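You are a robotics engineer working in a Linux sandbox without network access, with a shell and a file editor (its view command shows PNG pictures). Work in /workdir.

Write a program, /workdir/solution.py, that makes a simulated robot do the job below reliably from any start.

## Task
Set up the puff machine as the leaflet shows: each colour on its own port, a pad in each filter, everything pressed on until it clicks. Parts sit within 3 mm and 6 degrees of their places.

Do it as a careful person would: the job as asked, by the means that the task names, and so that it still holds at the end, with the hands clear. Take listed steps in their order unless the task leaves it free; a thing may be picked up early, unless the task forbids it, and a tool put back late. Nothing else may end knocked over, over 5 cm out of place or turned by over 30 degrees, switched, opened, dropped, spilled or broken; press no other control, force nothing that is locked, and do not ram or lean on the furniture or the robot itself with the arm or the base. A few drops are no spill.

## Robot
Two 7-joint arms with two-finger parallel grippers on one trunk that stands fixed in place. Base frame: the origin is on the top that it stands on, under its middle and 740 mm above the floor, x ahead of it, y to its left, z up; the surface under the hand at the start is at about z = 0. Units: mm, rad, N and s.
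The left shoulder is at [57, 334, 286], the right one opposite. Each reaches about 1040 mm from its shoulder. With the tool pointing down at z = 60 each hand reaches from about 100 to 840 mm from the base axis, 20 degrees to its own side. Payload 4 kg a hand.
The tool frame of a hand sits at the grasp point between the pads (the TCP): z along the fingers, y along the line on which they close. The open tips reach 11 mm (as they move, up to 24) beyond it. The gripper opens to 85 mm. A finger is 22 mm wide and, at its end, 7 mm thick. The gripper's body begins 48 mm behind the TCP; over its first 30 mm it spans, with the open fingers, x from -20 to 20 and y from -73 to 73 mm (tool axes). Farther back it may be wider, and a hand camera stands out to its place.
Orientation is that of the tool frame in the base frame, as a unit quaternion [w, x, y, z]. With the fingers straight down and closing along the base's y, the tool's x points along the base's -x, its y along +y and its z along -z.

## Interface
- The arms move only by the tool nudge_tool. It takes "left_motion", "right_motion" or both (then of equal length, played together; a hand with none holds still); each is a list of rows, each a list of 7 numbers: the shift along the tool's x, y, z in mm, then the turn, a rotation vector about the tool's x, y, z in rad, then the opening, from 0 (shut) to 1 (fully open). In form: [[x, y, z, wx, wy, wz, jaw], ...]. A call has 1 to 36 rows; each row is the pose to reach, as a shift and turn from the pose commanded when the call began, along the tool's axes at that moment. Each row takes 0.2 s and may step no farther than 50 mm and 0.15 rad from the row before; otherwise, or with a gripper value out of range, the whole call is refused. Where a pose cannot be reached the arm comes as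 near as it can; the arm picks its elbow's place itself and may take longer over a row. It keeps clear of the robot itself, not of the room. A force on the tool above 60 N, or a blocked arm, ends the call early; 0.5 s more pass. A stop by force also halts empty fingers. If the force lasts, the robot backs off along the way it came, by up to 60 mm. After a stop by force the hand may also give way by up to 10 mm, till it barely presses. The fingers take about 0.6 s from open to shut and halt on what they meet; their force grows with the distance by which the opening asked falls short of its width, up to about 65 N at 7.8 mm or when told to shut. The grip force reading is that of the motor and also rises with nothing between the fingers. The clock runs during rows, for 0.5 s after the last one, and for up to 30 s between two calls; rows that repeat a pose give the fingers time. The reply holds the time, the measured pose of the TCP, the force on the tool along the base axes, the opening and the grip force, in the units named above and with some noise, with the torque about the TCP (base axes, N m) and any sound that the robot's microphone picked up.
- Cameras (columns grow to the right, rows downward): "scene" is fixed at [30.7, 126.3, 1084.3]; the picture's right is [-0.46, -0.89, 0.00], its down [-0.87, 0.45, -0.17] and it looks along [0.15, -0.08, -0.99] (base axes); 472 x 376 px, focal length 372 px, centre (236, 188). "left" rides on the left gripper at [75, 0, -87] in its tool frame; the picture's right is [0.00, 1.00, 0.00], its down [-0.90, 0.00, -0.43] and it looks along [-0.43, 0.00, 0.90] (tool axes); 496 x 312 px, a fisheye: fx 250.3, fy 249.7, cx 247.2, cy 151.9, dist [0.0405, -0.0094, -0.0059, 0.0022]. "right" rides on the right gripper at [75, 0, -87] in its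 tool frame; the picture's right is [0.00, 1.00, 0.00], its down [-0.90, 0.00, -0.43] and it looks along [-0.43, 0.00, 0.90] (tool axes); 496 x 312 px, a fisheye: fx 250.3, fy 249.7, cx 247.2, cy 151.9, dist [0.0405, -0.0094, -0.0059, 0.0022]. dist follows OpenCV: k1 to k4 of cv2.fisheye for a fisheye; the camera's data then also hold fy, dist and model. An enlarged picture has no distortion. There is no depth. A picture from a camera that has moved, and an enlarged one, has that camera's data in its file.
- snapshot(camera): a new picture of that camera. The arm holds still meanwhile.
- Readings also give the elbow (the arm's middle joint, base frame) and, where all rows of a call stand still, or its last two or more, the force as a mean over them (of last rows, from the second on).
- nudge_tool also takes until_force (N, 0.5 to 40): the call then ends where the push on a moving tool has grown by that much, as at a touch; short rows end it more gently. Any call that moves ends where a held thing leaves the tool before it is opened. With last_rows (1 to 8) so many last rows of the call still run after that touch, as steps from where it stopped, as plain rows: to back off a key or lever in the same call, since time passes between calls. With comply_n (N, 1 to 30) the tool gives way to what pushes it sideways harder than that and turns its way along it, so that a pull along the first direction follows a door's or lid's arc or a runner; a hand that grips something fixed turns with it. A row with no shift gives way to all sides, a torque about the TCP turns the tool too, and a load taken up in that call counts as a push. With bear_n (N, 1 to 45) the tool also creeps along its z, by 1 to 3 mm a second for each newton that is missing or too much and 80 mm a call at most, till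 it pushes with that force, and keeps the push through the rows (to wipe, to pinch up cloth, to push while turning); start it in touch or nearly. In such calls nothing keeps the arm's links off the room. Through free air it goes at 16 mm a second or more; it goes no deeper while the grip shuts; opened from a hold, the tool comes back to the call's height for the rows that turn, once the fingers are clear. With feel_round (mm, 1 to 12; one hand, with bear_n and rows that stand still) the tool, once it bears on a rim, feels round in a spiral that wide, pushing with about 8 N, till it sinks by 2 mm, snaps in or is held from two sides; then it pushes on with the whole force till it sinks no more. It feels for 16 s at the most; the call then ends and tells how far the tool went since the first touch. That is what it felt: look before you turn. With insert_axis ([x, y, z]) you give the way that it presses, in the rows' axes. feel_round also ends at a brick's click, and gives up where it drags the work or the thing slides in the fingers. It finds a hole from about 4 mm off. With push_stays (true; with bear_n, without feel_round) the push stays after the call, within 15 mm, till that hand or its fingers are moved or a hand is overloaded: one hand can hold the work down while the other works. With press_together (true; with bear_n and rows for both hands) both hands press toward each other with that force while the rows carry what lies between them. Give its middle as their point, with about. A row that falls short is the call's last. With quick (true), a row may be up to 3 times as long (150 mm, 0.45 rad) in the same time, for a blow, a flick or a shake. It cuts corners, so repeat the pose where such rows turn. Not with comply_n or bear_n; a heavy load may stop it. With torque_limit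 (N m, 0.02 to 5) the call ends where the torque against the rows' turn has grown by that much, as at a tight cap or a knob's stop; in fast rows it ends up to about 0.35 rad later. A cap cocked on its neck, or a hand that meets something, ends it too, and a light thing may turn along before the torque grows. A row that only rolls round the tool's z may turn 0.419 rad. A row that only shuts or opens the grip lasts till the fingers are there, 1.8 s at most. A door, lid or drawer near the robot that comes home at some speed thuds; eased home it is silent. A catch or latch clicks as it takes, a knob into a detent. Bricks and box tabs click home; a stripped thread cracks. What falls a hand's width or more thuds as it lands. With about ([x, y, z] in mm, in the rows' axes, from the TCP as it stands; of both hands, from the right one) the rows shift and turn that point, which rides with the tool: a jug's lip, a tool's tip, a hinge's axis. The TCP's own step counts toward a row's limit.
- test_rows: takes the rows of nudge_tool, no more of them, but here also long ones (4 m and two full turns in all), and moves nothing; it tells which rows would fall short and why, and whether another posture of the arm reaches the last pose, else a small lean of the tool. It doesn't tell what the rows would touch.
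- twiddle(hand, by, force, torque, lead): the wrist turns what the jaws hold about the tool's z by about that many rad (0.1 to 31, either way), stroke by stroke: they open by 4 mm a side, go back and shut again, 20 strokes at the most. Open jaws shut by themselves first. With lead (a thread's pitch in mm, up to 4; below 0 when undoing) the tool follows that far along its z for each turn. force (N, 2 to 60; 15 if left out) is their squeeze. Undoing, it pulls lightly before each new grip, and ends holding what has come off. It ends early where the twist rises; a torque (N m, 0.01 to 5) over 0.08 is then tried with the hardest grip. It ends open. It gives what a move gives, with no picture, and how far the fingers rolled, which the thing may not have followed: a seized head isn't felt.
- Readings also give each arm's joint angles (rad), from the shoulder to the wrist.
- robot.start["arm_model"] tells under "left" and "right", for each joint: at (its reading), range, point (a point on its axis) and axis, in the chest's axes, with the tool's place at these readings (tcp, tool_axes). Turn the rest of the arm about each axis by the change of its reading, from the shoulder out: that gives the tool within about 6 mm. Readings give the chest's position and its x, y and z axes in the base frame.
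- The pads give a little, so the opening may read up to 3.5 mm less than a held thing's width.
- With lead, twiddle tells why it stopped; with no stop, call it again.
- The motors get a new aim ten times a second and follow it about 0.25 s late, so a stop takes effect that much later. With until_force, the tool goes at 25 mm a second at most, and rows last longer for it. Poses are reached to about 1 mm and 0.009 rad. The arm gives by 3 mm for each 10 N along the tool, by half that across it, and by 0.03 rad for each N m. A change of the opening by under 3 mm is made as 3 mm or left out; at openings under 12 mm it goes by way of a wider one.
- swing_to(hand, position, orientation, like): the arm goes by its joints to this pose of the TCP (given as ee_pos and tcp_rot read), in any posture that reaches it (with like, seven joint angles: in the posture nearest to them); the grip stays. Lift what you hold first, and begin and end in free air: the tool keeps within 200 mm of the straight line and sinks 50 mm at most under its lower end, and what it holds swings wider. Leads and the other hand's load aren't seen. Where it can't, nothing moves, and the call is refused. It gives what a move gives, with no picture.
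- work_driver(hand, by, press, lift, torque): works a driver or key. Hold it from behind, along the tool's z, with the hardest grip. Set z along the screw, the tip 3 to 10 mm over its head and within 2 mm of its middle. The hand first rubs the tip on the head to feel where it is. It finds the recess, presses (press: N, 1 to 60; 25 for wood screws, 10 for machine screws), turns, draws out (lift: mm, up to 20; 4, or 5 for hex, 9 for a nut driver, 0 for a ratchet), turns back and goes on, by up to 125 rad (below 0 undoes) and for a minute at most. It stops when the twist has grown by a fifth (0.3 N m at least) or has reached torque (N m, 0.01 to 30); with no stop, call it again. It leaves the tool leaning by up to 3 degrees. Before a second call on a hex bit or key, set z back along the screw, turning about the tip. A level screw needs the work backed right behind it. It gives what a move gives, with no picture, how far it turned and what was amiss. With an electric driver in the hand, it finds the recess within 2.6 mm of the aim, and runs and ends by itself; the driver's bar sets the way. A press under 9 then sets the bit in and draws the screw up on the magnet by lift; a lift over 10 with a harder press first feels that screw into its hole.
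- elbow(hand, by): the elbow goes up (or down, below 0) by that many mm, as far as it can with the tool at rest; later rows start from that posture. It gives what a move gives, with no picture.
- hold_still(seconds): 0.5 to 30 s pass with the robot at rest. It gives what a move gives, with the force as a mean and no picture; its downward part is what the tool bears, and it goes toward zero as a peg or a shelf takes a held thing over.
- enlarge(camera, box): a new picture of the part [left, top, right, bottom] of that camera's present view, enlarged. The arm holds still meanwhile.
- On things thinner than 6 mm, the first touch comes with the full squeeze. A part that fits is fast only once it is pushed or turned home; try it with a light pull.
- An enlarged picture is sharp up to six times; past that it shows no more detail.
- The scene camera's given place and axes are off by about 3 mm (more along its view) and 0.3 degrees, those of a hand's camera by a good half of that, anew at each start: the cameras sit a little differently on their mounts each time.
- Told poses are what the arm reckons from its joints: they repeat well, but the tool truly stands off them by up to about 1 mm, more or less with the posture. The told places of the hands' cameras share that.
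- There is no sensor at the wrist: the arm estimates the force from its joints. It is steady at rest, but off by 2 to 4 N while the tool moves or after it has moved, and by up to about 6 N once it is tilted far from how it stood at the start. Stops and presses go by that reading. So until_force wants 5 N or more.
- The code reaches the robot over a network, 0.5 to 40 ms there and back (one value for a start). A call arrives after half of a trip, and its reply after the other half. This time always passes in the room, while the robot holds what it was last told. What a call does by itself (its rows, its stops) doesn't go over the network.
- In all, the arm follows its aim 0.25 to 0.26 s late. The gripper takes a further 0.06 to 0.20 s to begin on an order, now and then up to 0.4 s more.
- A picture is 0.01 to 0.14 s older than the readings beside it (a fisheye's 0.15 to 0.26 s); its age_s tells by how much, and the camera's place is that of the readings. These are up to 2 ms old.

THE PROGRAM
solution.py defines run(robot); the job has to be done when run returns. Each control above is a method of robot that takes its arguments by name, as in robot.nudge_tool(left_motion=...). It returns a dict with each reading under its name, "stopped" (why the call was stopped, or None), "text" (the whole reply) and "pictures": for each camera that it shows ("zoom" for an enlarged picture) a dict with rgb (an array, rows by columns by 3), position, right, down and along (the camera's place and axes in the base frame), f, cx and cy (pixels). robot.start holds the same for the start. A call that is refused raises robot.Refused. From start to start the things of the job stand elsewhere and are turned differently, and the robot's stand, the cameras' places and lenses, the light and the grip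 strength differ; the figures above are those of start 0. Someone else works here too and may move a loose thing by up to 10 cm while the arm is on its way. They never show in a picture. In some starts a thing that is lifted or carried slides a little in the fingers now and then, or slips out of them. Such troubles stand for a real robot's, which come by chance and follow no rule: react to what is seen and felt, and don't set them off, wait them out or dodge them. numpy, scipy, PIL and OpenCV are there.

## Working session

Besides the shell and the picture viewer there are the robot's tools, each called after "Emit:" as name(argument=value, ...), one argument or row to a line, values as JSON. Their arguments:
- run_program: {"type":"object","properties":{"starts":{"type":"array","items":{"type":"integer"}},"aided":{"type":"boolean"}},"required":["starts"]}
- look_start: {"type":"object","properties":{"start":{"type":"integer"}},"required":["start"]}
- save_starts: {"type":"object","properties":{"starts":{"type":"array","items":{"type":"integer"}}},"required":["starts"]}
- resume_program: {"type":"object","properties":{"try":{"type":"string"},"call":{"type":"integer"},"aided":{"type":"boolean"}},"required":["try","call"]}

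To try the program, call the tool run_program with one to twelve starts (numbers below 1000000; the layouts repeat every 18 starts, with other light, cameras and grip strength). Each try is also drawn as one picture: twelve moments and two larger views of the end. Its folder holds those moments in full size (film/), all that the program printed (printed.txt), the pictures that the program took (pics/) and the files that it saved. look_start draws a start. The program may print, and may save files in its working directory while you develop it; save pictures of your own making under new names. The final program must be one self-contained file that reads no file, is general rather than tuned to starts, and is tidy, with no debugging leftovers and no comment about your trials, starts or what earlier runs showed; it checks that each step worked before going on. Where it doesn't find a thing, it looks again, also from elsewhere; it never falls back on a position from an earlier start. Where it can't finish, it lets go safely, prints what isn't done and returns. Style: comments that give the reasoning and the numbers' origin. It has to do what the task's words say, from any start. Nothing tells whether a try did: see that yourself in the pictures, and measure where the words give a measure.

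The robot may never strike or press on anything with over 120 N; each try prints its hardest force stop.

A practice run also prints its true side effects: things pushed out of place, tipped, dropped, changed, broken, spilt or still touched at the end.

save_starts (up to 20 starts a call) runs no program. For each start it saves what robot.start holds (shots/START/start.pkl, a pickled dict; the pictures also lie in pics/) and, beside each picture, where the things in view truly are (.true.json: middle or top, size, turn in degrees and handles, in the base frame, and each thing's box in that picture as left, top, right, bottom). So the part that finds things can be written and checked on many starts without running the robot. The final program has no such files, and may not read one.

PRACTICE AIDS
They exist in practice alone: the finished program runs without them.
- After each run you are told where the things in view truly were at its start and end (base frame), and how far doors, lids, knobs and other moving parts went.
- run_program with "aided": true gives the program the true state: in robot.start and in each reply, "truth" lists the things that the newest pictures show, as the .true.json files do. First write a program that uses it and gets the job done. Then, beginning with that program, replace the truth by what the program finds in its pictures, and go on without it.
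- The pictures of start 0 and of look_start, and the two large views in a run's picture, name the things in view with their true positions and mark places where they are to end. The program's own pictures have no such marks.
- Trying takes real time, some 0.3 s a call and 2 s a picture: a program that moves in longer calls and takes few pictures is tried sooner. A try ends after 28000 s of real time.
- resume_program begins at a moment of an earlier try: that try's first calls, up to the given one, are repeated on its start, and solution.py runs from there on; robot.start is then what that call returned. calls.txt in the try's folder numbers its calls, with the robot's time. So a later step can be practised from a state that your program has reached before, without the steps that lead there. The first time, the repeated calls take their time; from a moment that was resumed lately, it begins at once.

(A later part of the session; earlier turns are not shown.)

```bash
cd /workdir && cat src/c_solids.py src/d_arm.py src/e_view.py
```

```text
# ---------------------------------------------------------------- room taken up by things and arms

def box(low, high, origin=np.zeros(3), axes=np.eye(3), round_=False):
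    """A solid between two corners in the given frame; a round one is a drum about its z."""
    low, high = np.array(low, float), np.array(high, float)
    return origin + axes @ (low + high) / 2, axes, (high - low) / 2, round_


def drum(radius, low, high, origin=np.zeros(3), axes=np.eye(3)):
    return box((-radius, -radius, low), (radius, radius, high), origin, axes, True)


def rod(start, end, radius):
    return drum(radius, 0, np.linalg.norm(end - start), start, frame_of(unit(end - start)))


def moved(solids, origin, axes):
    return [(origin + axes @ middle, axes @ own, half, round_) for middle, own, half, round_ in solids]


class Space:
    """Solids to measure distances to."""

    def __init__(self, solids):
        self.middle, self.axes, self.half, self.round = (np.array(column) for column in zip(*solids))

    def _distances(self, points, which):
        local = np.abs((points[None] - self.middle[which, None]) @ self.axes[which])
        out = local - self.half[which, None]
        round_ = self.round[which]
        out[round_, :, 0] = np.hypot(local[round_, :, 0], local[round_, :, 1]) - self.half[which][round_, :1]
        out[round_, :, 1] = -1e3
        return np.linalg.norm(np.maximum(out, 0), axis=2) + np.minimum(out.max(axis=2), 0)

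    def distance(self, points, cap):
        """Each point's distance to the nearest solid (below 0 inside), at most cap."""
        middle = points.mean(axis=0, keepdims=True)
        spread = np.linalg.norm(points - middle, axis=1).max()
        near = np.flatnonzero(self._distances(middle, np.arange(len(self.half)))[:, 0] < spread + cap)
        if len(near) == 0:
            return np.full(len(points), float(cap))
        return np.minimum(self._distances(points, near).min(axis=0), cap)

    def hides(self, points, eye):
        """Which of the points lie behind a solid as seen from the eye."""
        start = (points[None] - self.middle[:, None]) @ self.axes
        way = (eye - points)[None] @ self.axes
        way[np.abs(way) < 1e-6] = 1e-6
        half = self.half[:, None]
        first, last = np.sort([(-half - start) / way, (half - start) / way], axis=0)
        first, last = np.maximum(first.max(axis=2), 0), np.minimum(last.min(axis=2), 1)
        # A drum is met if the stretch through its box comes near enough to its axis.
        nearest = np.clip(-(start * way)[..., :2].sum(axis=2) / (way[..., :2] ** 2).sum(axis=2), first, last)
        off_axis = np.linalg.norm((start + nearest[..., None] * way)[..., :2], axis=2)
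        return ((first < last) & (~self.round[:, None] | (off_axis < half[..., 0]))).any(axis=0)


def skin(solids, spacing):
    """Points on the surfaces of the solids."""
    points = []
    for middle, axes, half, round_ in solids:
        ticks = [np.linspace(-h, h, int(np.ceil(2 * h / spacing)) + 1) for h in half]
        local = np.array(list(itertools.product(*ticks)))
        local = local[(np.abs(local) >= half - 1e-6).any(axis=1)]
        if round_:
            off_axis = np.maximum(np.hypot(local[:, 0], local[:, 1]), 1e-6)
            local[:, :2] *= (np.abs(local[:, :2]).max(axis=1) / off_axis)[:, None]
        points.append(middle + local @ axes.T)
    return np.vstack(points)


def tip_reach(gap):
    """How far the tips stand beyond the TCP: they ride on 57.5 mm links, 11 mm out when open."""
    return np.sqrt(57.5 ** 2 - (gap / 2 - 5.7) ** 2) - 33


@functools.lru_cache(maxsize=None)
def gripper(gap):
    """Fingers and body in the tool frame, as measured on side views of a hand."""
    w, e = gap / 2, tip_reach(gap)
    fingers, body = [], []
    for mirror in (np.eye(3), np.diag([1.0, -1, 1])):
        fingers += [box((-11, w, e - 7), (11, w + 7.5, e), axes=mirror),
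                    box((-11, w, e - 41), (11, w + 13.5, e - 7), axes=mirror)]
        body += [box((-15, w - 2, e - 62), (15, w + 34, e - 41), axes=mirror),
                 box((-20, max(w - 20, 0), e - 80), (20, min(w + 48, 76), e - 62), axes=mirror)]
    body += [box((-20, -66 - w / 4, -100), (20, 66 + w / 4, min(e - 80, -60))),
             box((-20, -28, -60), (20, 28, -48)), drum(39, -180, -100),
             box((35, -16, -130), (98, 16, -80)), box((-56, -16, -124), (-30, 16, -81)),
             box((35, -46, -178), (80, 46, -128))]
    return fingers, body


@functools.lru_cache(maxsize=None)
def gripper_skin(gap):
    fingers, body = gripper(gap)
    return skin(fingers, 5.5), skin(body, 15)


# The robot's own fixed parts: the two arm columns and the camera mast, which leans backward.
ROBOT_BASE = [drum(52, 0, 340, np.array([60.0, 330, 0])), drum(52, 0, 340, np.array([60.0, -330, 0])),
              drum(48, 0, 70), drum(62, 70, 130), drum(30, 130, 600)]


# ---------------------------------------------------------------- the arms

DOWN = np.diag([-1.0, 1, -1])
UPPER_ARM, FOREARM, WRIST = 420.8, 314.4, 309.5     # link lengths out of robot.start["arm_model"]
JOINT_LIMITS = np.array([3.05, 2.2, 3.05, 2.53, 3.05, 2.04, 3.05])    # from the same
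FULL_GAP = 85.0
CAMERA = np.array([75.0, 0, -87])                   # in the tool frame; columns: right, down, along
CAMERA_AXES = np.column_stack([EY, (-0.902, 0, -0.432), (-0.432, 0, 0.902)])


def about_z(angles):
    return turn(np.multiply.outer(angles, EZ))


def about_y(angles):
    return turn(np.multiply.outer(angles, EY))


class Hand:
    """One arm with its gripper and camera. A pose is a TCP position with the tool's axes.

    The joints turn about z, y, z, y, z, y, z. Postures are planned with the elbow upright over
    the line from shoulder to wrist (third joint at zero).
    """

    def __init__(self, robot, readings, side):
        self.robot, self.readings, self.side = robot, readings, side
        self.outward = 1 if side == "left" else -1
        self.shoulder = np.array([60, 330 * self.outward, 285.8])
        self.signs = np.array([-1, 1, 1, 1, 1, 1, 1] if side == "left" else [1, 1, -1, 1, -1, 1, -1])
        self.opening = FULL_GAP
        self.camera_error = np.zeros(6)     # shift and turn of the camera from its told place
        self.colour_cast = np.ones(3)
        self.load = None                    # the held thing, in the tool frame
        self.hold = None                    # how it was meant to be held
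        self.snapped = False

    def reading(self, name):
        return np.array(self.readings[f"{self.side}_{name}"], float)

    @property
    def pose(self):
        w, x, y, z = self.reading("tcp_rot")
        return self.reading("ee_pos"), Rotation.from_quat([x, y, z, w]).as_matrix()

    @property
    def gap(self):
        return float(self.reading("finger_gap"))

    @property
    def angles(self):
        return self.reading("joint angles") * self.signs

    @property
    def filled(self):
        """Whether the fingers have something as wide as the hold between them."""
        least = max((self.hold.opening + self.hold.gap) / 2, self.hold.gap - 4.5)
        return least < self.gap < self.hold.width + 2.5 and self.reading("grip_force") > 3

    def joints(self, positions, axes):
        """Joint angles for poses, and a cost that is infinite out of reach and grows near limits."""
        wrist = positions - WRIST * axes[..., 2] - self.shoulder
        span = np.linalg.norm(wrist, axis=-1)
        bend = np.arccos(np.clip((span ** 2 - UPPER_ARM ** 2 - FOREARM ** 2) / (2 * UPPER_ARM * FOREARM), -1, 1))
        heading = np.arctan2(wrist[..., 1], wrist[..., 0])
        lift = (np.arccos(wrist[..., 2] / span)
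                - np.arctan2(FOREARM * np.sin(bend), UPPER_ARM + FOREARM * np.cos(bend)))
        rest = np.swapaxes(about_z(heading) @ about_y(lift + bend), -1, -2) @ axes * (-1, -1, 1)
        angles = np.stack([heading, lift, 0 * lift, bend, np.arctan2(rest[..., 1, 2], rest[..., 0, 2]),
                           np.arccos(np.clip(rest[..., 2, 2], -1, 1)),
                           np.arctan2(rest[..., 2, 1], -rest[..., 2, 0])], axis=-1)
        # Inside the joints' ranges, and away from a stretched elbow or a straight wrist.
        low = np.array([-2.2, -1.0, -1, 0.35, -2.0, 0.4, -2.9])
        high = np.array([2.2, 1.9, 1, 2.47, 2.0, 1.98, 2.9])
        room = np.minimum(angles - low, high - angles)
        across = np.maximum(-self.outward * (wrist + self.shoulder)[..., 1] - 150, 0)    # into the other arm's room
        cost = (np.maximum(1 - room / 0.3, 0) ** 2).sum(axis=-1) + (across / 80) ** 2
        return angles, np.where(room.min(axis=-1) < 0, np.inf, cost)

    def forward(self, angles):
        """Elbow, wrist, TCP and tool axes at the given joint angles."""
        t = np.moveaxis(angles, -1, 0)
        axes = about_z(t[0]) @ about_y(t[1])
        elbow = self.shoulder + UPPER_ARM * axes[..., 2]
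        axes = axes @ about_z(t[2]) @ about_y(t[3])
        wrist = elbow + FOREARM * axes[..., 2]
        axes = axes @ about_z(t[4]) @ about_y(t[5]) @ about_z(t[6]) * (-1, -1, 1)
        return elbow, wrist, wrist + WRIST * axes[..., 2], axes

    def drift(self, poses):
        """The joint angles that the arm will truly have at each of the poses in turn.

        It turns its joints as little as it can, so a roll of the tool makes the elbow creep round.
        """
        angles = self.angles
        for position, axes in poses:
            for _ in range(3):
                _, _, positions, frames = self.forward(np.vstack([angles + 1e-5 * np.eye(7), angles]))
                twists = Rotation.from_matrix(np.vstack([frames[:7], [axes]]) @ frames[7].T).as_rotvec()
                moves = np.column_stack([np.vstack([positions[:7], position]) - positions[7], 300 * twists])
                angles = angles + np.linalg.lstsq(moves[:7].T / 1e-5, moves[7], rcond=1e-3)[0]
            yield angles

    def solids(self, angles=None):
        """The room that arm and gripper take up, now or at the given joint angles."""
        elbow, wrist, position, axes = self.forward(self.angles if angles is None else angles)
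        fingers, body = gripper(round(self.gap))
        return moved(fingers + body, position, axes) + [
            rod(self.shoulder, elbow, 60), rod(elbow, wrist, 55),
            drum(48, -WRIST - 50, -180, position, axes), drum(65, -65, 65, elbow)]

    def solids_in_own_view(self):
        """Fingers and knuckles; the rest of the hand is behind its camera."""
        fingers, body = gripper(round(self.gap))
        return moved(fingers + body[:6], *self.pose)

    def call(self, control, **arguments):
        reply = getattr(self.robot, control)(**arguments)
        self.readings.update({name: value for name, value in reply.items() if name != "pictures"})
        heard = " ".join(line for line in reply["text"].splitlines() if line.startswith("heard"))
        self.snapped |= "snap" in heard or "click" in heard
        return reply

    def follow(self, poses, stride=45.0, **options):
        """Moves through the poses on straight stretches. Returns why it was stopped, or None."""
        steps, (position, axes) = [], self.pose
        for next_position, next_axes in poses:
            twist = Rotation.from_matrix(axes.T @ next_axes).as_rotvec()
            count = int(np.ceil(max(np.linalg.norm(next_position - position) / stride,
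                                    np.linalg.norm(twist) / 0.12, 1e-6)))
            steps += [(position + (next_position - position) * k / count, axes @ turn(twist * k / count))
                      for k in range(1, count + 1)]
            position, axes = next_position, next_axes
        while steps:
            # Rows count from the measured pose, so each call also takes out the last one's error.
            position, axes = self.pose
            rows = []
            while steps and len(rows) < 36:
                row = np.r_[axes.T @ (steps[0][0] - position), Rotation.from_matrix(axes.T @ steps[0][1]).as_rotvec()]
                step = row - (rows[-1] if rows else 0)
                excess = max(np.linalg.norm(step[:3]) / 49.5, np.linalg.norm(step[3:]) / 0.148)
                if rows and excess > 1:
                    break
                if excess > 4:
                    return "fell short"
                rows.append(row - step * (1 - 1 / excess) if excess > 1 else row)
                if excess <= 1:
                    steps.pop(0)
            motion = [[*map(float, row), self.opening / FULL_GAP] for row in rows]
            stopped = self.call("nudge_tool", **{f"{self.side}_motion": motion}, **options)["stopped"]
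            if stopped:
                return stopped
            if steps and np.linalg.norm(self.pose[0] - position - axes @ rows[-1][:3]) > 30:
                return "fell short"
        return None

    def arc(self, start, end):
        """Poses from one set of joint angles to another with all joints turning evenly."""
        _, _, positions, axes = self.forward(np.linspace(start, end, 200))
        twists = Rotation.from_matrix(np.swapaxes(axes[:-1], 1, 2) @ axes[1:]).magnitude()
        rows = np.r_[0, np.cumsum(np.maximum(np.linalg.norm(np.diff(positions, axis=0), axis=1) / 43, twists / 0.115))]
        shares = np.interp(np.linspace(0, rows[-1], int(rows[-1]) + 2), rows, np.linspace(0, 1, 200))
        return start + shares[1:, None] * (end - start)

    def go(self, position, axes, **options):
        return self.follow([(position, axes)], **options)

    def shift(self, way, **options):
        position, axes = self.pose
        return self.go(position + way, axes, **options)

    def set_opening(self, opening):
        self.opening = float(np.clip(opening, 0, FULL_GAP))
        self.call("nudge_tool", **{f"{self.side}_motion": [[0, 0, 0, 0, 0, 0, self.opening / FULL_GAP]]})

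    def swing(self, position, axes):
        """Goes by the joints into the planned posture. Tells whether it did."""
        x, y, z, w = Rotation.from_matrix(axes).as_quat()
        like = self.joints(position, axes)[0] * self.signs
        try:
            return not self.call("swing_to", hand=self.side, position=position.tolist(),
                                 orientation=[float(w), float(x), float(y), float(z)], like=like.tolist())["stopped"]
        except self.robot.Refused:
            return False


# ---------------------------------------------------------------- pictures

class View:
    """A picture with its camera. Pixel k spans k..k+1, as in the robot's camera data."""

    def __init__(self, picture, hand, robot_solids):
        self.picture, self.hand, self.robot_solids = picture, hand, robot_solids
        self.f = np.array([picture["f"], picture.get("fy", picture["f"])])
        self.centre = np.array([picture["cx"], picture["cy"]])
        self.size = np.array(picture["rgb"].shape[1::-1])
        self.fisheye = np.array(picture["dist"]) if "dist" in picture else None
        self.correct(hand.camera_error)
        self.balance(hand.colour_cast)

    def correct(self, error):
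        told = np.column_stack([self.picture[name] for name in ("right", "down", "along")])
        self.eye = self.picture["position"] + told @ error[:3]
        self.axes = told @ turn(error[3:])

    def balance(self, cast):
        raw = cv2.GaussianBlur(self.picture["rgb"].astype(np.float32), (0, 0), 0.8)
        rgb = raw / cast.astype(np.float32)
        # A channel that is clipped at 255 is truly brighter: as bright as the brightest, on white.
        self.rgb = rgb + np.clip((raw - 244) / 8, 0, 1) * (rgb.max(axis=2, keepdims=True) - rgb)

    def _bent(self, off_axis):
        return off_axis * np.polyval(np.r_[self.fisheye[::-1], 1], off_axis ** 2)

    def project(self, points):
        local = (points - self.eye) @ self.axes
        if self.fisheye is None:
            return self.centre + self.f * local[..., :2] / np.maximum(local[..., 2:], 1e-3)
        radius = np.maximum(np.hypot(local[..., :1], local[..., 1:2]), 1e-9)
        # Past 75 degrees, beyond the picture's corners, the lens polynomial would fold back.
        bent = self._bent(np.minimum(np.arctan2(radius, local[..., 2:]), 1.3))
        return self.centre + self.f * local[..., :2] * bent / radius

    def rays(self, pixels):
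        flat = (np.asarray(pixels, float) - self.centre) / self.f
        if self.fisheye is not None:
            bent, grid = np.maximum(np.linalg.norm(flat, axis=-1, keepdims=True), 1e-9), np.linspace(0, 1.3, 200)
            flat = flat / bent * np.tan(np.interp(bent, self._bent(grid), grid))
        return unit(np.concatenate([flat, np.ones_like(flat[..., :1])], axis=-1) @ self.axes.T)

    def at_height(self, pixels, height):
        rays = self.rays(pixels)
        return self.eye + rays * (height - self.eye[2]) / np.minimum(rays[..., 2:], -0.05)

    def frames(self, points, border=2):
        pixels = self.project(points)
        return ((pixels > border) & (pixels < self.size - border)).all(axis=-1)

    def sample(self, image, points):
        """The image's values where the points (rows by columns by 3) fall; 0 outside."""
        pixels = (self.project(points) - 0.5).astype(np.float32)
        return cv2.remap(image, pixels, None, cv2.INTER_LINEAR)

    def free(self):
        return self.clear_of(self.robot_solids)

    def clear_of(self, solids):
        """1 where the picture shows none of the solids, else 0 (judged on every third pixel)."""
        grid = np.stack(np.meshgrid(*(np.arange(1.5, n, 3) for n in self.size)), axis=-1)
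        hidden = Space(solids).hides(self.eye + 2500 * self.rays(grid).reshape(-1, 3), self.eye)
        hidden = cv2.dilate(hidden.reshape(grid.shape[:2]).astype(np.uint8), np.ones((3, 3)))
        return 1 - cv2.resize(hidden, tuple(self.size), interpolation=cv2.INTER_NEAREST).astype(np.float32)


def tint(rgb, colour):
    """How strongly balanced pixels show a colour, whatever their brightness; grey gives 0 or less."""
    r, g, b = np.moveaxis(rgb, -1, 0)
    if colour == "red":         # wood and tan have more green than blue
        return (r - g - 1.5 * np.maximum(g - b, 0)) / (r + 12)
    if colour == "green":
        return (g - np.maximum(r, b)) / (g + 12)
    return (np.minimum(g, b) - r - 2 * np.maximum(g - b, 0)) / (g + 12)


def lightness(rgb, window):
    """Log of how much whiter each pixel is than most of the window round it."""
    grey = rgb.min(axis=2)
    ground = cv2.medianBlur(np.clip(grey, 0, 255).astype(np.uint8), window)
    return np.log((grey + 4) / (ground + np.float32(4)))
```

```bash
cd /workdir && cat src/g_parts.py
```

```text
# ---------------------------------------------------------------- finding and measuring the parts

class Thing:
    """A part or port at a pose. quality tells how well it matched its last picture, 0 to 1."""

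    def __init__(self, kind, colour, foot, axis=EZ):
        self.kind, self.colour, self.shape = kind, colour, SHAPES[kind]
        self.foot, self.axis = np.array(foot, float), unit(axis)
        self.quality = 0.0

    def __str__(self):
        return self.kind if self.kind in ("pad", "flow tube") else f"{self.colour} {self.kind}"

    @property
    def middle(self):
        return self.at(self.shape.length / 2)

    @property
    def ends(self):
        return np.array([self.foot, self.at(self.shape.length)])

    @property
    def bottom(self):
        return self.foot[2] + self.shape.lowest(self.axis)

    @property
    def tilt(self):
        return angle(self.axis, EZ)

    def at(self, height):
        return self.foot + height * self.axis

    def put(self, foot, axis):
        other = Thing(self.kind, self.colour, foot, axis)
        other.quality = self.quality
        return other

    def turned(self, axis):
        """About its middle."""
        return self.put(self.middle - unit(axis) * self.shape.length / 2, axis)

    def lowered(self, floor, view):
        """Shifted along the line of sight till it rests at that height, if one is given."""
        sight = unit(self.middle - view.eye)
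        return self if floor is None else self.put(self.foot + sight * (floor - self.bottom) / min(sight[2], -0.3), self.axis)

    def rated(self, quality):
        self.quality = float(quality)
        return self

    def carried(self, position, axes):
        """From the tool frame into the base frame."""
        return self.put(position + axes @ self.foot, axes @ self.axis)

    def in_tool(self, position, axes):
        return self.put((self.foot - position) @ axes, self.axis @ axes)

    def solids(self, grown=0.0):
        return [drum(r + grown, low - grown, high + grown, self.foot, frame_of(self.axis))
                for r, low, high in self.shape.drums]

    def hulls(self, drums):
        """For each of the drums, points round both its ends."""
        circle = np.array([level(a) for a in np.arange(24) * np.pi / 12]) @ frame_of(self.axis).T
        return [np.vstack([self.at(low) + r * circle, self.at(high) + r * circle]) for r, low, high in drums]


def paint(outlines, size):
    """A mask of the convex hulls of lists of pixel positions."""
    mask = np.zeros(size[::-1], np.uint8)
    for pixels in outlines:
        corners = np.round((np.clip(pixels, -3000, 3000) - 0.5) * 8).astype(np.int32)
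        cv2.fillConvexPoly(mask, cv2.convexHull(corners), 1, shift=3)
    return mask


def find_edges(thing, view, reach, blockers):
    """Looks for the thing's edges within reach (mm) of where its pose puts them.

    Returns the points in view, the way across each edge, how far that way the picture has it,
    how sure that is (0 to 1) and which points are on the silhouette.
    """
    axes = frame_of(thing.axis)
    local, across, outer = thing.shape.edges((view.eye - thing.foot) @ axes)
    points, across = thing.foot + local @ axes.T, across @ axes.T
    seen = view.frames(points - reach * across) & view.frames(points + reach * across)
    # Starting a little toward the eye, so that what it stands on or in doesn't hide it.
    lifted = points + 1.5 * unit(view.eye - points)
    for side in (-0.7, 0.7):
        seen &= ~blockers.hides(lifted + side * across, view.eye)
    local, points, across, outer = local[seen], points[seen], across[seen], outer[seen]
    if len(points) == 0:
        return points, across, np.zeros(0), np.zeros(0), outer
    pixel = np.linalg.norm(thing.middle - view.eye) / view.f[0]
    blur = max(0.14, 0.1 * reach, 0.6 * pixel)
    offsets = np.linspace(-1, 1, 61) * (reach + 2.5 * blur)
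    cell = offsets[1] - offsets[0]
    profiles = view.sample(view.rgb, points[:, None] + offsets[:, None] * across[:, None])
    slope = ndimage.gaussian_filter1d(profiles, blur / cell, axis=1, order=1) / cell
    # Scaled to the share of the brightness by which a sharp step would change it.
    scale = 2.5 * np.hypot(blur, 1.3 * pixel)
    strength = scale * np.linalg.norm(slope, axis=2) / (np.linalg.norm(profiles, axis=2).mean(axis=1)[:, None] + 25)
    if thing.colour != "white":
        # On the silhouette its own colour has to end; shadows and other things' edges don't do that.
        low, high = thing.shape.painted[0][1], thing.shape.painted[-1][2]
        own = outer & (local[:, 2] >= low) & (local[:, 2] <= high)
        ending = -scale * ndimage.gaussian_filter1d(tint(profiles, thing.colour), 2 * blur / cell, axis=1, order=1) / cell
        strength[own] = (0.5 * np.minimum(strength, 0.5) * (0.4 + np.clip(ending / 0.08, 0, 1.6))
                         + np.maximum(ending, 0) * (reach > 1.5))[own]
    inner = strength[:, 1:-1]
    peaks = (inner > strength[:, :-2]) & (inner >= strength[:, 2:]) & (np.abs(offsets[1:-1]) <= reach)
    k = 1 + (peaks * inner / (1 + (offsets[1:-1] / reach) ** 2)).argmax(axis=1)
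    before, peak, after = (strength[np.arange(len(k)), k + d] for d in (-1, 0, 1))
    shift = offsets[k] + cell * np.clip(0.5 * (after - before) / np.maximum(2 * peak - before - after, 1e-6), -1, 1)
    sure = peaks.any(axis=1) * np.clip((peak - 0.02) / 0.07, 0, 1)
    if thing.kind == "pad" and reach > 1.2:     # its faint rim would latch onto its white face, 2.5 mm in
        sure *= np.hypot(local[:, 0], local[:, 1]) < 18
    return points, across, shift, sure, outer


def colour_share(thing, view, blockers):
    """How much of the thing's painted side that is in view shows its colour."""
    points = np.vstack([thing.at(height) + 0.7 * (hull[:24:3] - thing.at(low))
                        for (_, low, high), hull in zip(thing.shape.painted, thing.hulls(thing.shape.painted))
                        for height in np.linspace(low, high, 4)])
    points = points[view.frames(points) & ~blockers.hides(points + 3 * unit(view.eye - points), view.eye)]
    if len(points) < 4:
        return 1.0
    if thing.kind == "e-cigarette":     # end for end it has the same outline; only its tan foot tells
        ends = thing.at(np.array([[20], [84]]))
        foot, top = tint(view.sample(view.rgb, ends[None])[0], thing.colour)
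        if foot > max(top, 0) + 0.1 and view.frames(ends).all():
            return 0.0
    rgb = view.sample(view.rgb, points[None])[0]
    if thing.colour == "white":
        return float(np.mean(np.maximum(tint(rgb, "red"), tint(rgb, "green")) < 0.15))
    return float(np.mean(tint(rgb, thing.colour) > 0.04))


def fit(thing, view, blockers, reaches=(3, 2, 1.3, 0.9, 0.7), loose=(15, 15, 15), wobble=0.3, floor=None,
        loose_axes=np.eye(3), anchor=None, square_to=None):
    """The pose near the given one whose edges lie on those of the picture.

    loose (mm, along loose_axes, at the height anchor on its axis) and wobble (rad) tell how well
    the given pose is known; floor is the height that its lowest point rests on, square_to a
    direction that its axis is square to.
    """
    first, anchor = thing, thing.shape.length / 2 if anchor is None else anchor
    for reach in reaches:
        points, across, shift, sure, outer = find_edges(thing, view, reach, blockers)
        if sure.sum() < 8:
            return first.put(first.foot, first.axis).rated(0.0)
        # The unknowns: a shift of its middle and a turn about two pivots through that.
        middle, pivots = thing.middle, frame_of(thing.axis)[:, :2]
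        rows = np.column_stack([across, np.cross(points - middle, across) @ pivots])
        scaled = loose_axes.T / np.reshape(loose, (3, 1))
        known_rows = np.vstack([scaled @ np.hstack([np.eye(3), np.cross(pivots.T, thing.at(anchor) - middle).T]),
                                np.eye(5)[3:] / wobble])
        known = np.r_[scaled @ (first.at(anchor) - thing.at(anchor)), np.cross(thing.axis, first.axis) @ pivots / wobble]
        if square_to is not None:
            known_rows = np.vstack([known_rows, np.r_[0, 0, 0, np.cross(thing.axis, square_to) @ pivots] / 0.005])
            known = np.r_[known, -thing.axis @ square_to / 0.005]
        if floor is not None:
            rise = [(thing.shape.lowest(turn(0.02 * p) @ thing.axis) - thing.shape.lowest(turn(-0.02 * p) @ thing.axis))
                    / 0.04 - thing.shape.length / 2 * np.cross(p, thing.axis)[2] for p in pivots.T]
            known_rows = np.vstack([known_rows, np.r_[EZ, rise] / 0.1])
            known = np.r_[known, (floor - thing.bottom) / 0.1]
        change = np.zeros(5)
        for spread in (0.8, 0.4, 0.3, 0.25):
            # Edge points are good to some 0.2 mm, but neighbours err alike: ten count as one.
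            weight = sure / (1 + ((shift - rows @ change) / (spread * reach)) ** 2) ** 2 / (10 * 0.2 ** 2)
            change = np.linalg.solve(rows.T @ (weight[:, None] * rows) + known_rows.T @ known_rows,
                                     rows.T @ (weight * shift) + known_rows.T @ known)
        axis = turn(pivots @ change[3:]) @ thing.axis
        thing = thing.put(middle + change[:3] - axis * thing.shape.length / 2, axis)
    close = 0.3 + 0.5 * np.linalg.norm(thing.middle - view.eye) / view.f[0]
    matched = sure / (1 + ((shift - rows @ change) / close) ** 4)
    # Edges alone would find a pad in the bore of an empty cup.
    return thing.rated(matched.sum() / (len(matched) + 6) * min(colour_share(thing, view, blockers) / 0.35, 1))


def polish(thing, view, blockers, floor=None):
    """Fits again from other starts: a disc seen nearly along its axis looks much alike in several
    tilts, and a slender part's sides match wherever along them it lies."""
    for _ in range(3):
        if thing.kind in IN_BLOCK:
            starts = [thing.put(thing.at(slide), thing.axis) for slide in (0, -4, 4, -8, 8, -12, 12, -16, 16)]
        else:
            sight = unit(view.eye - thing.middle)
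            axes = [thing.axis, 2 * (thing.axis @ sight) * sight - thing.axis]
            axes += [turn(0.22 * frame_of(thing.axis) @ level(a)) @ thing.axis for a in np.arange(4) * np.pi / 2]
            starts = [thing.turned(axis) for axis in axes]
        best = max((fit(start.lowered(floor, view), view, blockers, (2, 1.3, 0.9, 0.7), loose=(15, 15, 6), floor=floor)
                    for start in starts), key=lambda each: each.quality)
        if best.quality < thing.quality + 0.015:
            break
        thing = best
    return thing


def floors_under(point, view, things, fixtures):
    """The heights of the table and of the flat tops that a thing seen toward the point may lie on."""
    def over(height):
        return view.at_height(view.project(point), height + 9)

    floors = {0.0} | {fixture.top for fixture in fixtures if fixture.carries(over(fixture.top))}
    for thing in things:
        top = thing.at(thing.shape.length)
        if thing.shape.radius > 15 and thing.tilt < 0.1 and apart(over(top[2]), top) < thing.shape.radius + 4:
            floors.add(round(top[2]))
    return floors


# The tilts (degrees) in which each kind can come to rest, alone or leaning on something.
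RESTS = {"cup": (0, 17, 35, 90, 163, 180), "cover": (0, 17, 35, 90, 148, 180), "seal": (0, 65, 90, 115, 180),
         "e-cigarette": (0, 90), "pad": (0, 22, 90), "flow tube": (0, 90, 180)}
IN_BLOCK = {"e-cigarette": 4.0, "flow tube": 12.0}      # the foot's height when it stands in a block
KINDS = {"red": ("cup", "cover", "seal", "e-cigarette"), "green": ("cup", "cover", "seal", "e-cigarette"),
         "white": ("pad", "flow tube")}


class Patch:
    """A picture round one spot, redrawn square to the line of sight at 1 mm to the pixel."""
    SIZE = 240

    def __init__(self, view, spot):
        self.view, self.spot = view, spot
        self.axes, self.distance = frame_of(unit(spot - view.eye)), np.linalg.norm(spot - view.eye)
        self.points = self.point(np.dstack(np.meshgrid(*[np.arange(self.SIZE) + 0.5] * 2)))
        self.framed = view.frames(self.points)
        self.rgb = view.sample(view.rgb, self.points)

    def point(self, pixels):
        return self.spot + (pixels - self.SIZE / 2) @ self.axes[:, :2].T

    def project(self, points):
        local = (points - self.view.eye) @ self.axes
        return local[..., :2] / local[..., 2:] * self.distance + self.SIZE / 2

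    def silhouette(self, thing, drums=None):
        return paint([self.project(hull) for hull in thing.hulls(drums or thing.shape.painted)], (self.SIZE,) * 2)

    def behind(self, solids):
        """Where the solids hide the spot's height."""
        way = self.points[::2, ::2].reshape(-1, 3) - self.view.eye
        ends = self.view.eye + way * (self.spot[2] - self.view.eye[2]) / np.minimum(way[:, 2:], -1)
        hidden = Space(solids).hides(ends, self.view.eye).reshape(self.SIZE // 2, -1).astype(np.uint8)
        return cv2.dilate(cv2.resize(hidden, (self.SIZE,) * 2), np.ones((5, 5))) > 0

    def shows(self, colour, table):
        """0 to 1: how surely each pixel has the colour. table marks pixels that may be bare table."""
        if colour != "white":
            return np.clip((tint(self.rgb, colour) - 0.05) / 0.07, 0, 1) * self.framed
        grey = self.rgb.min(axis=2)
        bare = grey[table & (grey > 0.8 * self.rgb.max(axis=2))]
        ground = np.percentile(bare, 60) if len(bare) else 255
        return np.clip((grey / (ground + 1) - 1.06) / 0.08, 0, 1) * self.framed


def guesses(patch, evidence, colour, kinds, floors):
    """Slides each kind's silhouette in each resting pose over the evidence; gives the best few."""
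    found, leeway = [], 32
    for kind, floor in itertools.product(kinds, floors):
        shape = SHAPES[kind]
        centre = (shape.painted[0][1] + shape.painted[-1][2]) / 2
        for tilt in np.radians(RESTS[kind]):
            bottom = IN_BLOCK[kind] if tilt == 0 and kind in IN_BLOCK else floor
            tried = []
            for heading in np.radians(np.arange(0, 360, 12) if np.sin(tilt) > 0.01 else [0]):
                axis = np.cos(tilt) * EZ + np.sin(tilt) * level(heading)
                height = bottom - shape.lowest(axis) + centre * axis[2]
                seen_at = patch.view.at_height(patch.view.project(patch.spot), height)
                mask = patch.silhouette(Thing(kind, colour, seen_at - centre * axis, axis))
                x, y, w, h = cv2.boundingRect(mask)
                if w == 0:
                    continue
                x0, y0 = max(x - leeway, 0), max(y - leeway, 0)
                scores = cv2.matchTemplate(evidence[y0:y + h + leeway, x0:x + w + leeway],
                                           mask[y:y + h, x:x + w].astype(np.float32), cv2.TM_CCORR)
                _, score, _, (dx, dy) = cv2.minMaxLoc(scores)
                pixel = patch.view.project(patch.point(np.array([x0 + dx - x, y0 + dy - y]) + patch.SIZE / 2))
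                tried.append((score, Thing(kind, colour, patch.view.at_height(pixel, height) - centre * axis, axis)))
            tried.sort(key=lambda pair: -pair[0])
            # A silhouette often looks alike from two sides; the edges will tell.
            found += tried[:1] + [pair for pair in tried if angle(pair[1].axis, tried[0][1].axis) > 0.5][:1]
    found.sort(key=lambda pair: -pair[0])
    return [thing for score, thing in found if score > max(0.7 * found[0][0], 40)][:18]


def recognise(view, spot, colour, kinds, known, fixtures):
    """What of the colour lies at the spot besides the known things, as a fitted Thing, or None."""
    patch = Patch(view, spot)
    solids = view.robot_solids + [solid for other in known + fixtures for solid in other.solids()]
    pale = view.robot_solids + [solid for other in fixtures if other.kind != "machine" for solid in other.solids()]
    floors = floors_under(spot, view, known, fixtures)
    hidden = patch.behind(solids)
    shown = patch.shows(colour, patch.framed & ~hidden)
    if colour == "white":
        shown[patch.behind(pale)] = 0
    for thing in known:
        if thing.colour == colour and apart(thing.middle, spot) < 250:
            shown[cv2.dilate(patch.silhouette(thing), np.ones((3, 3))) > 0] = 0
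    evidence = np.where(hidden | ~patch.framed, shown, 2.5 * shown - 1.5).astype(np.float32)
    blockers = Space(solids)

    def score(thing):
        return max(evidence[patch.silhouette(thing) > 0].sum(), 0) ** 0.5 * thing.quality * (thing.bottom > -9)

    fitted = [fit(guess, view, blockers, loose=(15, 15, 6)) for guess in guesses(patch, evidence, colour, kinds, floors)]
    fitted = sorted((thing for thing in fitted if thing.quality > 0.35), key=score)[-2:]
    best = max((polish(thing, view, blockers) for thing in fitted), key=score, default=None)
    return best if best and best.quality > 0.45 and score(best) > 0 else None


def blobs(view, colour, known, fixtures):
    """Where a view shows the colour apart from the known things: (point, area in mm^2) each."""
    masked = [fixture for fixture in fixtures
              if fixture.kind == "leaflet" or (fixture.kind == "block" and colour == "white")]
    free = view.free * view.clear_of([solid for fixture in masked for solid in fixture.solids()] or ROBOT_BASE)
    for thing in known:
        if thing.colour == colour and view.frames(thing.middle, -60):
            margin = 1 + 2 * int(1.5 + 2 * view.f[0] / np.linalg.norm(thing.middle - view.eye))
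            own = paint([view.project(hull) for hull in thing.hulls(thing.shape.drums)], view.size)
            free = free * (1 - cv2.dilate(own, np.ones((margin, margin))))
    if colour == "white":
        window = min(1 + 2 * int(60 * view.f[0] / view.eye[2]), 255)
        mask = (lightness(view.rgb, window) > 0.11) & (tint(view.rgb, "blue") > -0.3)
    else:
        mask = tint(view.rgb, colour) > 0.13
    _, _, stats, centres = cv2.connectedComponentsWithStats((mask * free).astype(np.uint8))
    found = []
    for (_, _, width, height, count), centre in zip(stats[1:], centres[1:] + 0.5):
        point = view.at_height(centre, 14)
        pixel = np.linalg.norm(point - view.eye) / view.f[0]
        least = 250 if colour == "white" else 30
        if count >= 6 and least < count * pixel ** 2 < 8000 and max(width, height) * pixel < 190:
            found.append((point, count * pixel ** 2))
    return found


def calibrate(hand, views, ports):
    """Finds the error of the hand camera's told place together with the ports' places.

    The views are from all round and from two heights: only the true camera place lets each
    port stand at the same spot in all of them. Returns the ports as this hand reckons them.
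    """
    ports, error = [port.put(port.foot, EZ) for port in ports], np.zeros(6)
    blockers = [Space(view.robot_solids) for view in views]
    # As the task states: about 2 mm and 0.2 degrees; the ports' places are free.
    firmness = 1 / np.r_[[2.0] * 3, [0.003] * 3, [20.0] * 2 * len(ports)]
    for reach in (6, 4, 2.5, 1.5, 1, 0.8):
        rows, shifts, sures = [], [], []
        for view, blocking in zip(views, blockers):
            view.correct(error)
            for k, port in enumerate(ports):
                points, across, shift, sure, outer = find_edges(port, view, reach, blocking)
                row = np.zeros((len(points), len(firmness)))
                row[:, :3] = -across @ view.axes
                row[:, 3:6] = -np.cross(points - view.eye, across) @ view.axes
                row[:, 6 + 2 * k:8 + 2 * k] = across[:, :2]
                rows.append(row)
                shifts.append(shift)
                sures.append(sure * (outer | (reach < 2)))
        rows, shift, sure = np.vstack(rows), np.concatenate(shifts), np.concatenate(sures)
        change = np.zeros(len(firmness))
        for spread in (1.0, 0.6, 0.4):
            weight = sure / (1 + ((shift - rows @ change) / (spread * reach)) ** 2) ** 2 / (10 * 0.25 ** 2)
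            change = np.linalg.solve(rows.T @ (weight[:, None] * rows) + np.diag(firmness ** 2),
                                     rows.T @ (weight * shift) - firmness ** 2 * np.r_[error, 0 * change[6:]])
        error = error + change[:6]
        for port, step in zip(ports, change[6:].reshape(-1, 2)):
            port.foot[:2] += step
    matched = (sure * (np.abs(shift - rows @ change) < 0.5)).sum() / max(len(sure), 1)
    if matched < 0.4:
        raise Trouble(f"the ports match only {matched:.0%} of their edges in the {hand.side} camera")
    hand.camera_error = error
    return [port.rated(matched) for port in ports]
```

```bash
cd /workdir && cat src/h_scene.py
```

```text
# ---------------------------------------------------------------- getting about without touching

def spare(clearance, least, ample):
    """A cost: infinite below the least clearance, 1 there, 0 from the ample one on."""
    return np.inf if clearance < least else max((ample - clearance) / (ample - least), 0) ** 2


class Scene:
    """What is known to stand where, and the two hands moving and looking among it."""

    def __init__(self, robot):
        readings = dict(robot.start)
        self.hands = [Hand(robot, readings, side) for side in ("left", "right")]
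        self.fixtures, self.loose = [], []
        self.stacks = {}            # by colour: the port and what is fitted on it
        self.failed_stances = []    # others are preferred from then on
        self.suspects = set()       # the ports at which something went wrong
        self.last_seen = {}         # by kind and colour: where a part went missing
        # Walls aren't mapped; a rectangle square to the table is known to be free of them. At
        # first it holds the hands, the arms' columns, the way back of the mast and the work's place.
        self.indoors = np.array([hand.pose[0] for hand in self.hands] + [385 * EY, -385 * EY, -160 * EX, 520 * EX])
        self.table_axes = np.eye(3)[:, :2]
        self.rests = {hand: self.rest_angles(hand, 0.0) for hand in self.hands}

    def other(self, hand):
        return self.hands[hand is self.hands[0]]

    def things(self):
        return self.loose + [thing for stack in self.stacks.values() for thing in stack]

    def solids(self, without=()):
        return [solid for item in self.fixtures + self.things() if item not in without for solid in item.solids()]

    def obstacles(self, hand, without=()):
        """What this hand has to keep clear of while the other rests."""
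        other = self.other(hand)
        return Space(ROBOT_BASE + self.solids(without) + other.solids(self.rests[other]))

    def outdoors(self, points, radius=0.0):
        """How far balls round the points stand out of the rectangle known to be free of walls."""
        known, points = self.indoors @ self.table_axes, points @ self.table_axes
        return np.maximum(np.maximum(known.min(axis=0) - points, points - known.max(axis=0)).max(axis=-1) + radius, 0)

    def arm_room(self, space, hand, angles):
        """The room round the arm's links (some 52 mm thick from their axes) and their way out of doors."""
        elbow, wrist, position, axes = hand.forward(angles)
        arm = np.vstack([np.linspace(position - 200 * axes[:, 2], wrist, 4), np.linspace(wrist, elbow, 8)[1:],
                         np.linspace(elbow, hand.shoulder, 9)[1:5]])
        return min(space.distance(arm, 110).min(), arm[:, 2].min()) - 52, self.outdoors(arm, 52).max()

    def clearances(self, space, hand, angles, gap):
        """Room round fingers, gripper body and arm; the fingers' height; the way out of doors."""
        position, axes = hand.forward(angles)[2:]
        fingers, body = (position + points @ axes.T for points in gripper_skin(round(gap)))
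        arm, outdoors = self.arm_room(space, hand, angles)
        return (space.distance(fingers, 30).min(), min(space.distance(body, 40).min(), body[:, 2].min()),
                arm, fingers[:, 2].min(), max(self.outdoors(body).max(), outdoors))

    def crowding(self, space, hand, angles, gap, tight=True):
        """The cost of a posture's nearness to things. Only gripping may come tight."""
        fingers, body, arm, height, outdoors = self.clearances(space, hand, angles, gap)
        if height < (0.5 if tight else 30) or (outdoors > 10 and not tight):
            return np.inf
        return (4 * spare(fingers, *((0.8, 6) if tight else (18, 30)))
                + 3 * spare(body, *((3.5, 18) if tight else (18, 40))) + 2 * spare(arm, 5, 45) + (outdoors / 6) ** 2)

    def rest_angles(self, hand, outward):
        """Drawn in and high, turned outward by so much, the camera toward the middle."""
        heading = outward * hand.outward
        position = hand.shoulder * (1, 1, 0) + 215 * level(heading) + 400 * EZ
        return hand.joints(position, about_z(heading + hand.outward * np.pi / 2) @ DOWN)[0]

    def choose_rests(self):
        for hand in self.hands:
            for outward in (1.2, 0.9, 0.6, 0.3, 0.0):
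                angles = self.rest_angles(hand, outward)
                if self.clearances(Space(ROBOT_BASE), hand, angles, FULL_GAP)[4] == 0 or outward == 0:
                    self.rests[hand] = angles
                    break

    def rest(self, hand):
        position, axes = hand.forward(self.rests[hand])[2:]
        if np.linalg.norm(hand.pose[0] - position) > 15:
            self.travel(hand, position, axes, make_room=False)

    def route(self, space, hand, position, axes):
        """The lowest way to a pose that has room, as lists of joint angles between its corners."""
        ends = [hand.pose, (position, axes)]
        first, last = (hand.joints(*pose)[0] for pose in ends)
        load = skin(hand.load.solids(), 12) if hand.load else None

        def room(angles):
            fingers, body, arm, height, outdoors = self.clearances(space, hand, angles, hand.gap)
            if load is not None:
                _, _, tcp, tool = hand.forward(angles)
                points = tcp + load @ tool.T
                fingers, height = min(fingers, space.distance(points, 30).min()), min(height, points[:, 2].min())
            return min(fingers, body, arm + 10, height), outdoors

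        def raised(pose, height):
            for rise in np.linspace(max(height - pose[0][2], 0), 0, 6):
                angles, cost = hand.joints(pose[0] + rise * EZ, pose[1])
                if cost < np.inf:
                    break
            return angles

        def ways():
            """Straight, then ever higher, then by way of upright poses; the roll is done early or late."""
            for rise in (0, 50, 100, 160, 230):
                yield [raised(pose, min(min(ends[0][0][2], position[2]) + rise, 400)) for pose in ends]
            grid = [hand.shoulder * (1, 1, 0) + radius * level(-inward * hand.outward) + height * EZ for inward, radius, height
                    in itertools.product((0, 0.4, 0.8, 1.2), (270, 400, 540), (200, 300, 400))]
            grid.sort(key=lambda via: sum(np.linalg.norm(via - pose[0]) for pose in ends))
            for via, rise, roll in itertools.product(grid, (0, 80), ((first[6] + last[6]) / 2, first[6], last[6])):
                angles, cost = hand.joints(via, about_z(np.arctan2(*(via - hand.shoulder)[1::-1])) @ DOWN)
                if cost < np.inf:
                    before, after = (raised(pose, min(pose[0][2] + rise, via[2])) for pose in ends)
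                    yield [before, np.r_[angles[:6], roll], after]

        (room_first, out_first), (room_last, out_last) = room(first), room(last)
        wanted, allowed = min(20, room_first - 1, room_last - 1), max(out_first, out_last, 5)
        needed, best = min(4, wanted), None
        for number, corners in enumerate(ways()):
            if best and needed > (wanted if number < 5 else min(wanted, 12)):      # a detour has to be worth it
                break
            corners = [first, *corners, last]
            legs = [hand.arc(a, b) for a, b in zip(corners, corners[1:]) if np.abs(a - b).max() > 1e-3] or [[last]]
            path = np.vstack([first] + legs)
            samples, least = np.vstack([path[1:], (path[1:] + path[:-1]) / 2]), wanted
            for k in np.argsort(np.arange(len(samples)) % 5, kind="stable"):       # coarse first
                clear, outdoors = room(samples[k])
                least = min(least, clear, wanted - 2 * (outdoors - allowed))
                if least < needed:
                    break
            else:
                needed, best = least + 1, legs
        if best is None:
            raise Trouble(f"the {hand.side} hand has no clear way to {position.round()}")
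        return best

    def rows_without_harm(self, space, hand, path):
        """How many steps of a path the creeping elbow keeps off walls, things and the joints' limits."""
        def strain(angles):
            room, outdoors = self.arm_room(space, hand, angles)
            return max(outdoors, 25 - room, 200 * (np.abs(angles) + 0.1 - JOINT_LIMITS).max(), 0)

        for k, actual in enumerate(hand.drift(zip(*hand.forward(path)[2:]))):
            if strain(actual) > strain(path[k]) + 12:
                return k
        return len(path)

    def travel(self, hand, position, axes, make_room=True):
        if make_room:
            self.rest(self.other(hand))
        space = Space(ROBOT_BASE + self.solids() + self.other(hand).solids())
        # The arm lags its aim and so cuts corners; a repeated pose lets it catch up.
        path = np.vstack([[*leg, leg[-1]] for leg in self.route(space, hand, position, axes)])[:-1]
        while len(path):
            count = self.rows_without_harm(space, hand, path)
            if count < min(3, len(path)):       # a swing on the spot sets the elbow upright again
                hand.swing(*hand.pose)
                count = max(self.rows_without_harm(space, hand, path), 3)
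            stretch, path = np.vstack([hand.joints(*hand.pose)[0], path[:count]]), path[count:]
            poses = list(zip(*hand.forward(stretch)[2:]))
            stopped = hand.follow(poses[1:])
            if stopped:
                if "blocked" in stopped:
                    reached = np.abs(stretch - hand.joints(*hand.pose)[0]).max(axis=1).argmin()
                    hand.follow(poses[max(reached - 3, 0):reached + 1][::-1])
                raise Trouble(f"the {hand.side} hand was stopped on its way: {stopped}")
        # The next move starts best with an upright elbow, but a swing would loosen the hold on a load.
        if not hand.load and np.linalg.norm(hand.reading("elbow") - hand.forward(hand.joints(position, axes)[0])[0]) > 75:
            hand.swing(position, axes)
        if np.linalg.norm(hand.pose[0] - position) > 10 or angle(hand.pose[1][:, 0], axes[:, 0]) > 0.1:
            raise Trouble(f"the {hand.side} hand did not get to {position.round()}")

    def picture(self, hand, control, **arguments):
        # A picture is up to 0.26 s older than its camera data, so the arm has to come to rest first.
        hand.call("hold_still", seconds=0.5)
        picture = hand.call(control, camera=hand.side, **arguments)["pictures"]["zoom" if arguments else hand.side]
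        return View(picture, hand, hand.solids_in_own_view() + self.other(hand).solids() + ROBOT_BASE)

    def snapshot(self, hand):
        return self.picture(hand, "snapshot")

    def close_up(self, hand, points, margin):
        """An enlarged picture of the points with a margin (mm) round them."""
        position, axes = hand.pose
        local = ((np.atleast_2d(points) - position) @ axes - CAMERA) @ CAMERA_AXES
        distance = np.linalg.norm(local, axis=1, keepdims=True)
        pixels = (248, 154) + 255 * np.arccos(local[:, 2:] / distance) * unit(local[:, :2])
        low, high = (pixels - 255 * margin / distance).min(axis=0), (pixels + 255 * margin / distance).max(axis=0)
        half = int(np.clip((high - low).max() / 2, 42, 155))       # six times is as sharp as it gets
        x, y = np.clip((low + high) / 2, half, np.array([496, 312]) - half).astype(int).tolist()
        return self.picture(hand, "enlarge", box=[x - half, y - half, x + half, y + half])

    def vantages(self, hand, spot, distance, rolls=12):
        """Poses that have the spot in the middle of the picture, with their joint angles and costs."""
        heading = np.arctan2(*(spot - hand.shoulder)[1::-1])
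        leans, turns = np.array(list(itertools.product((0, 0.3, 0.6, 0.85, -0.3), np.arange(rolls) + 0.5))).T
        axes = about_z(heading) @ about_y(-leans) @ about_z(turns * 2 * np.pi / rolls) @ DOWN
        positions = spot - axes @ (CAMERA + distance * CAMERA_AXES[:, 2])
        angles, costs = hand.joints(positions, axes)
        slant = np.arccos(-(axes @ CAMERA_AXES[:, 2])[:, 2])
        return positions, axes, angles, costs + np.abs(leans) + ((slant - 0.45) / 0.3) ** 2

    def approach(self, spot, distance, unlike=(), hands=None):
        """Takes a camera to where it sees the spot well, if it can from another side than before."""
        around = spot + np.array([0 * EZ] + [14 * level(a) for a in np.arange(8) * np.pi / 4])
        sight = Space(ROBOT_BASE + self.solids([thing for thing in self.things() if apart(thing.middle, spot) < 20]))
        around = around[sight.distance(around, 5) > 0]
        options = []
        for hand in hands or self.hands:
            now = hand.joints(*hand.pose)[0]
            resting = np.abs(now - self.rests[hand]).max() < 0.2
            for scale in (1, 1.3):
                for position, axes, angles, cost in zip(*self.vantages(hand, spot, scale * distance)):
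                    eye = position + axes @ CAMERA
                    cost += 0.25 * np.abs(angles - now).max() + 0.5 * resting + 3 * (scale - 1)
                    cost += sum(6 * max(1 - angle(eye - spot, before - spot) / 0.7, 0) for before in unlike)
                    options.append((cost, hand, position, axes, angles, eye))
        spaces, best = {hand: self.obstacles(hand) for hand in self.hands}, (np.inf,)
        for cost, hand, position, axes, angles, eye in sorted(options, key=lambda option: option[0]):
            if cost >= best[0]:
                break
            cost += self.crowding(spaces[hand], hand, angles, FULL_GAP, tight=False)
            cost += 8 * sight.hides(around, eye).mean() if len(around) else 0
            if cost < best[0]:
                best = (cost, hand, position, axes)
        if best[0] == np.inf:
            raise Trouble(f"no camera gets to see {spot.round()}")
        _, hand, position, axes = best
        if hand.load is None and hand.opening < FULL_GAP:
            hand.set_opening(FULL_GAP)
        self.travel(hand, position, axes)
        return hand
```

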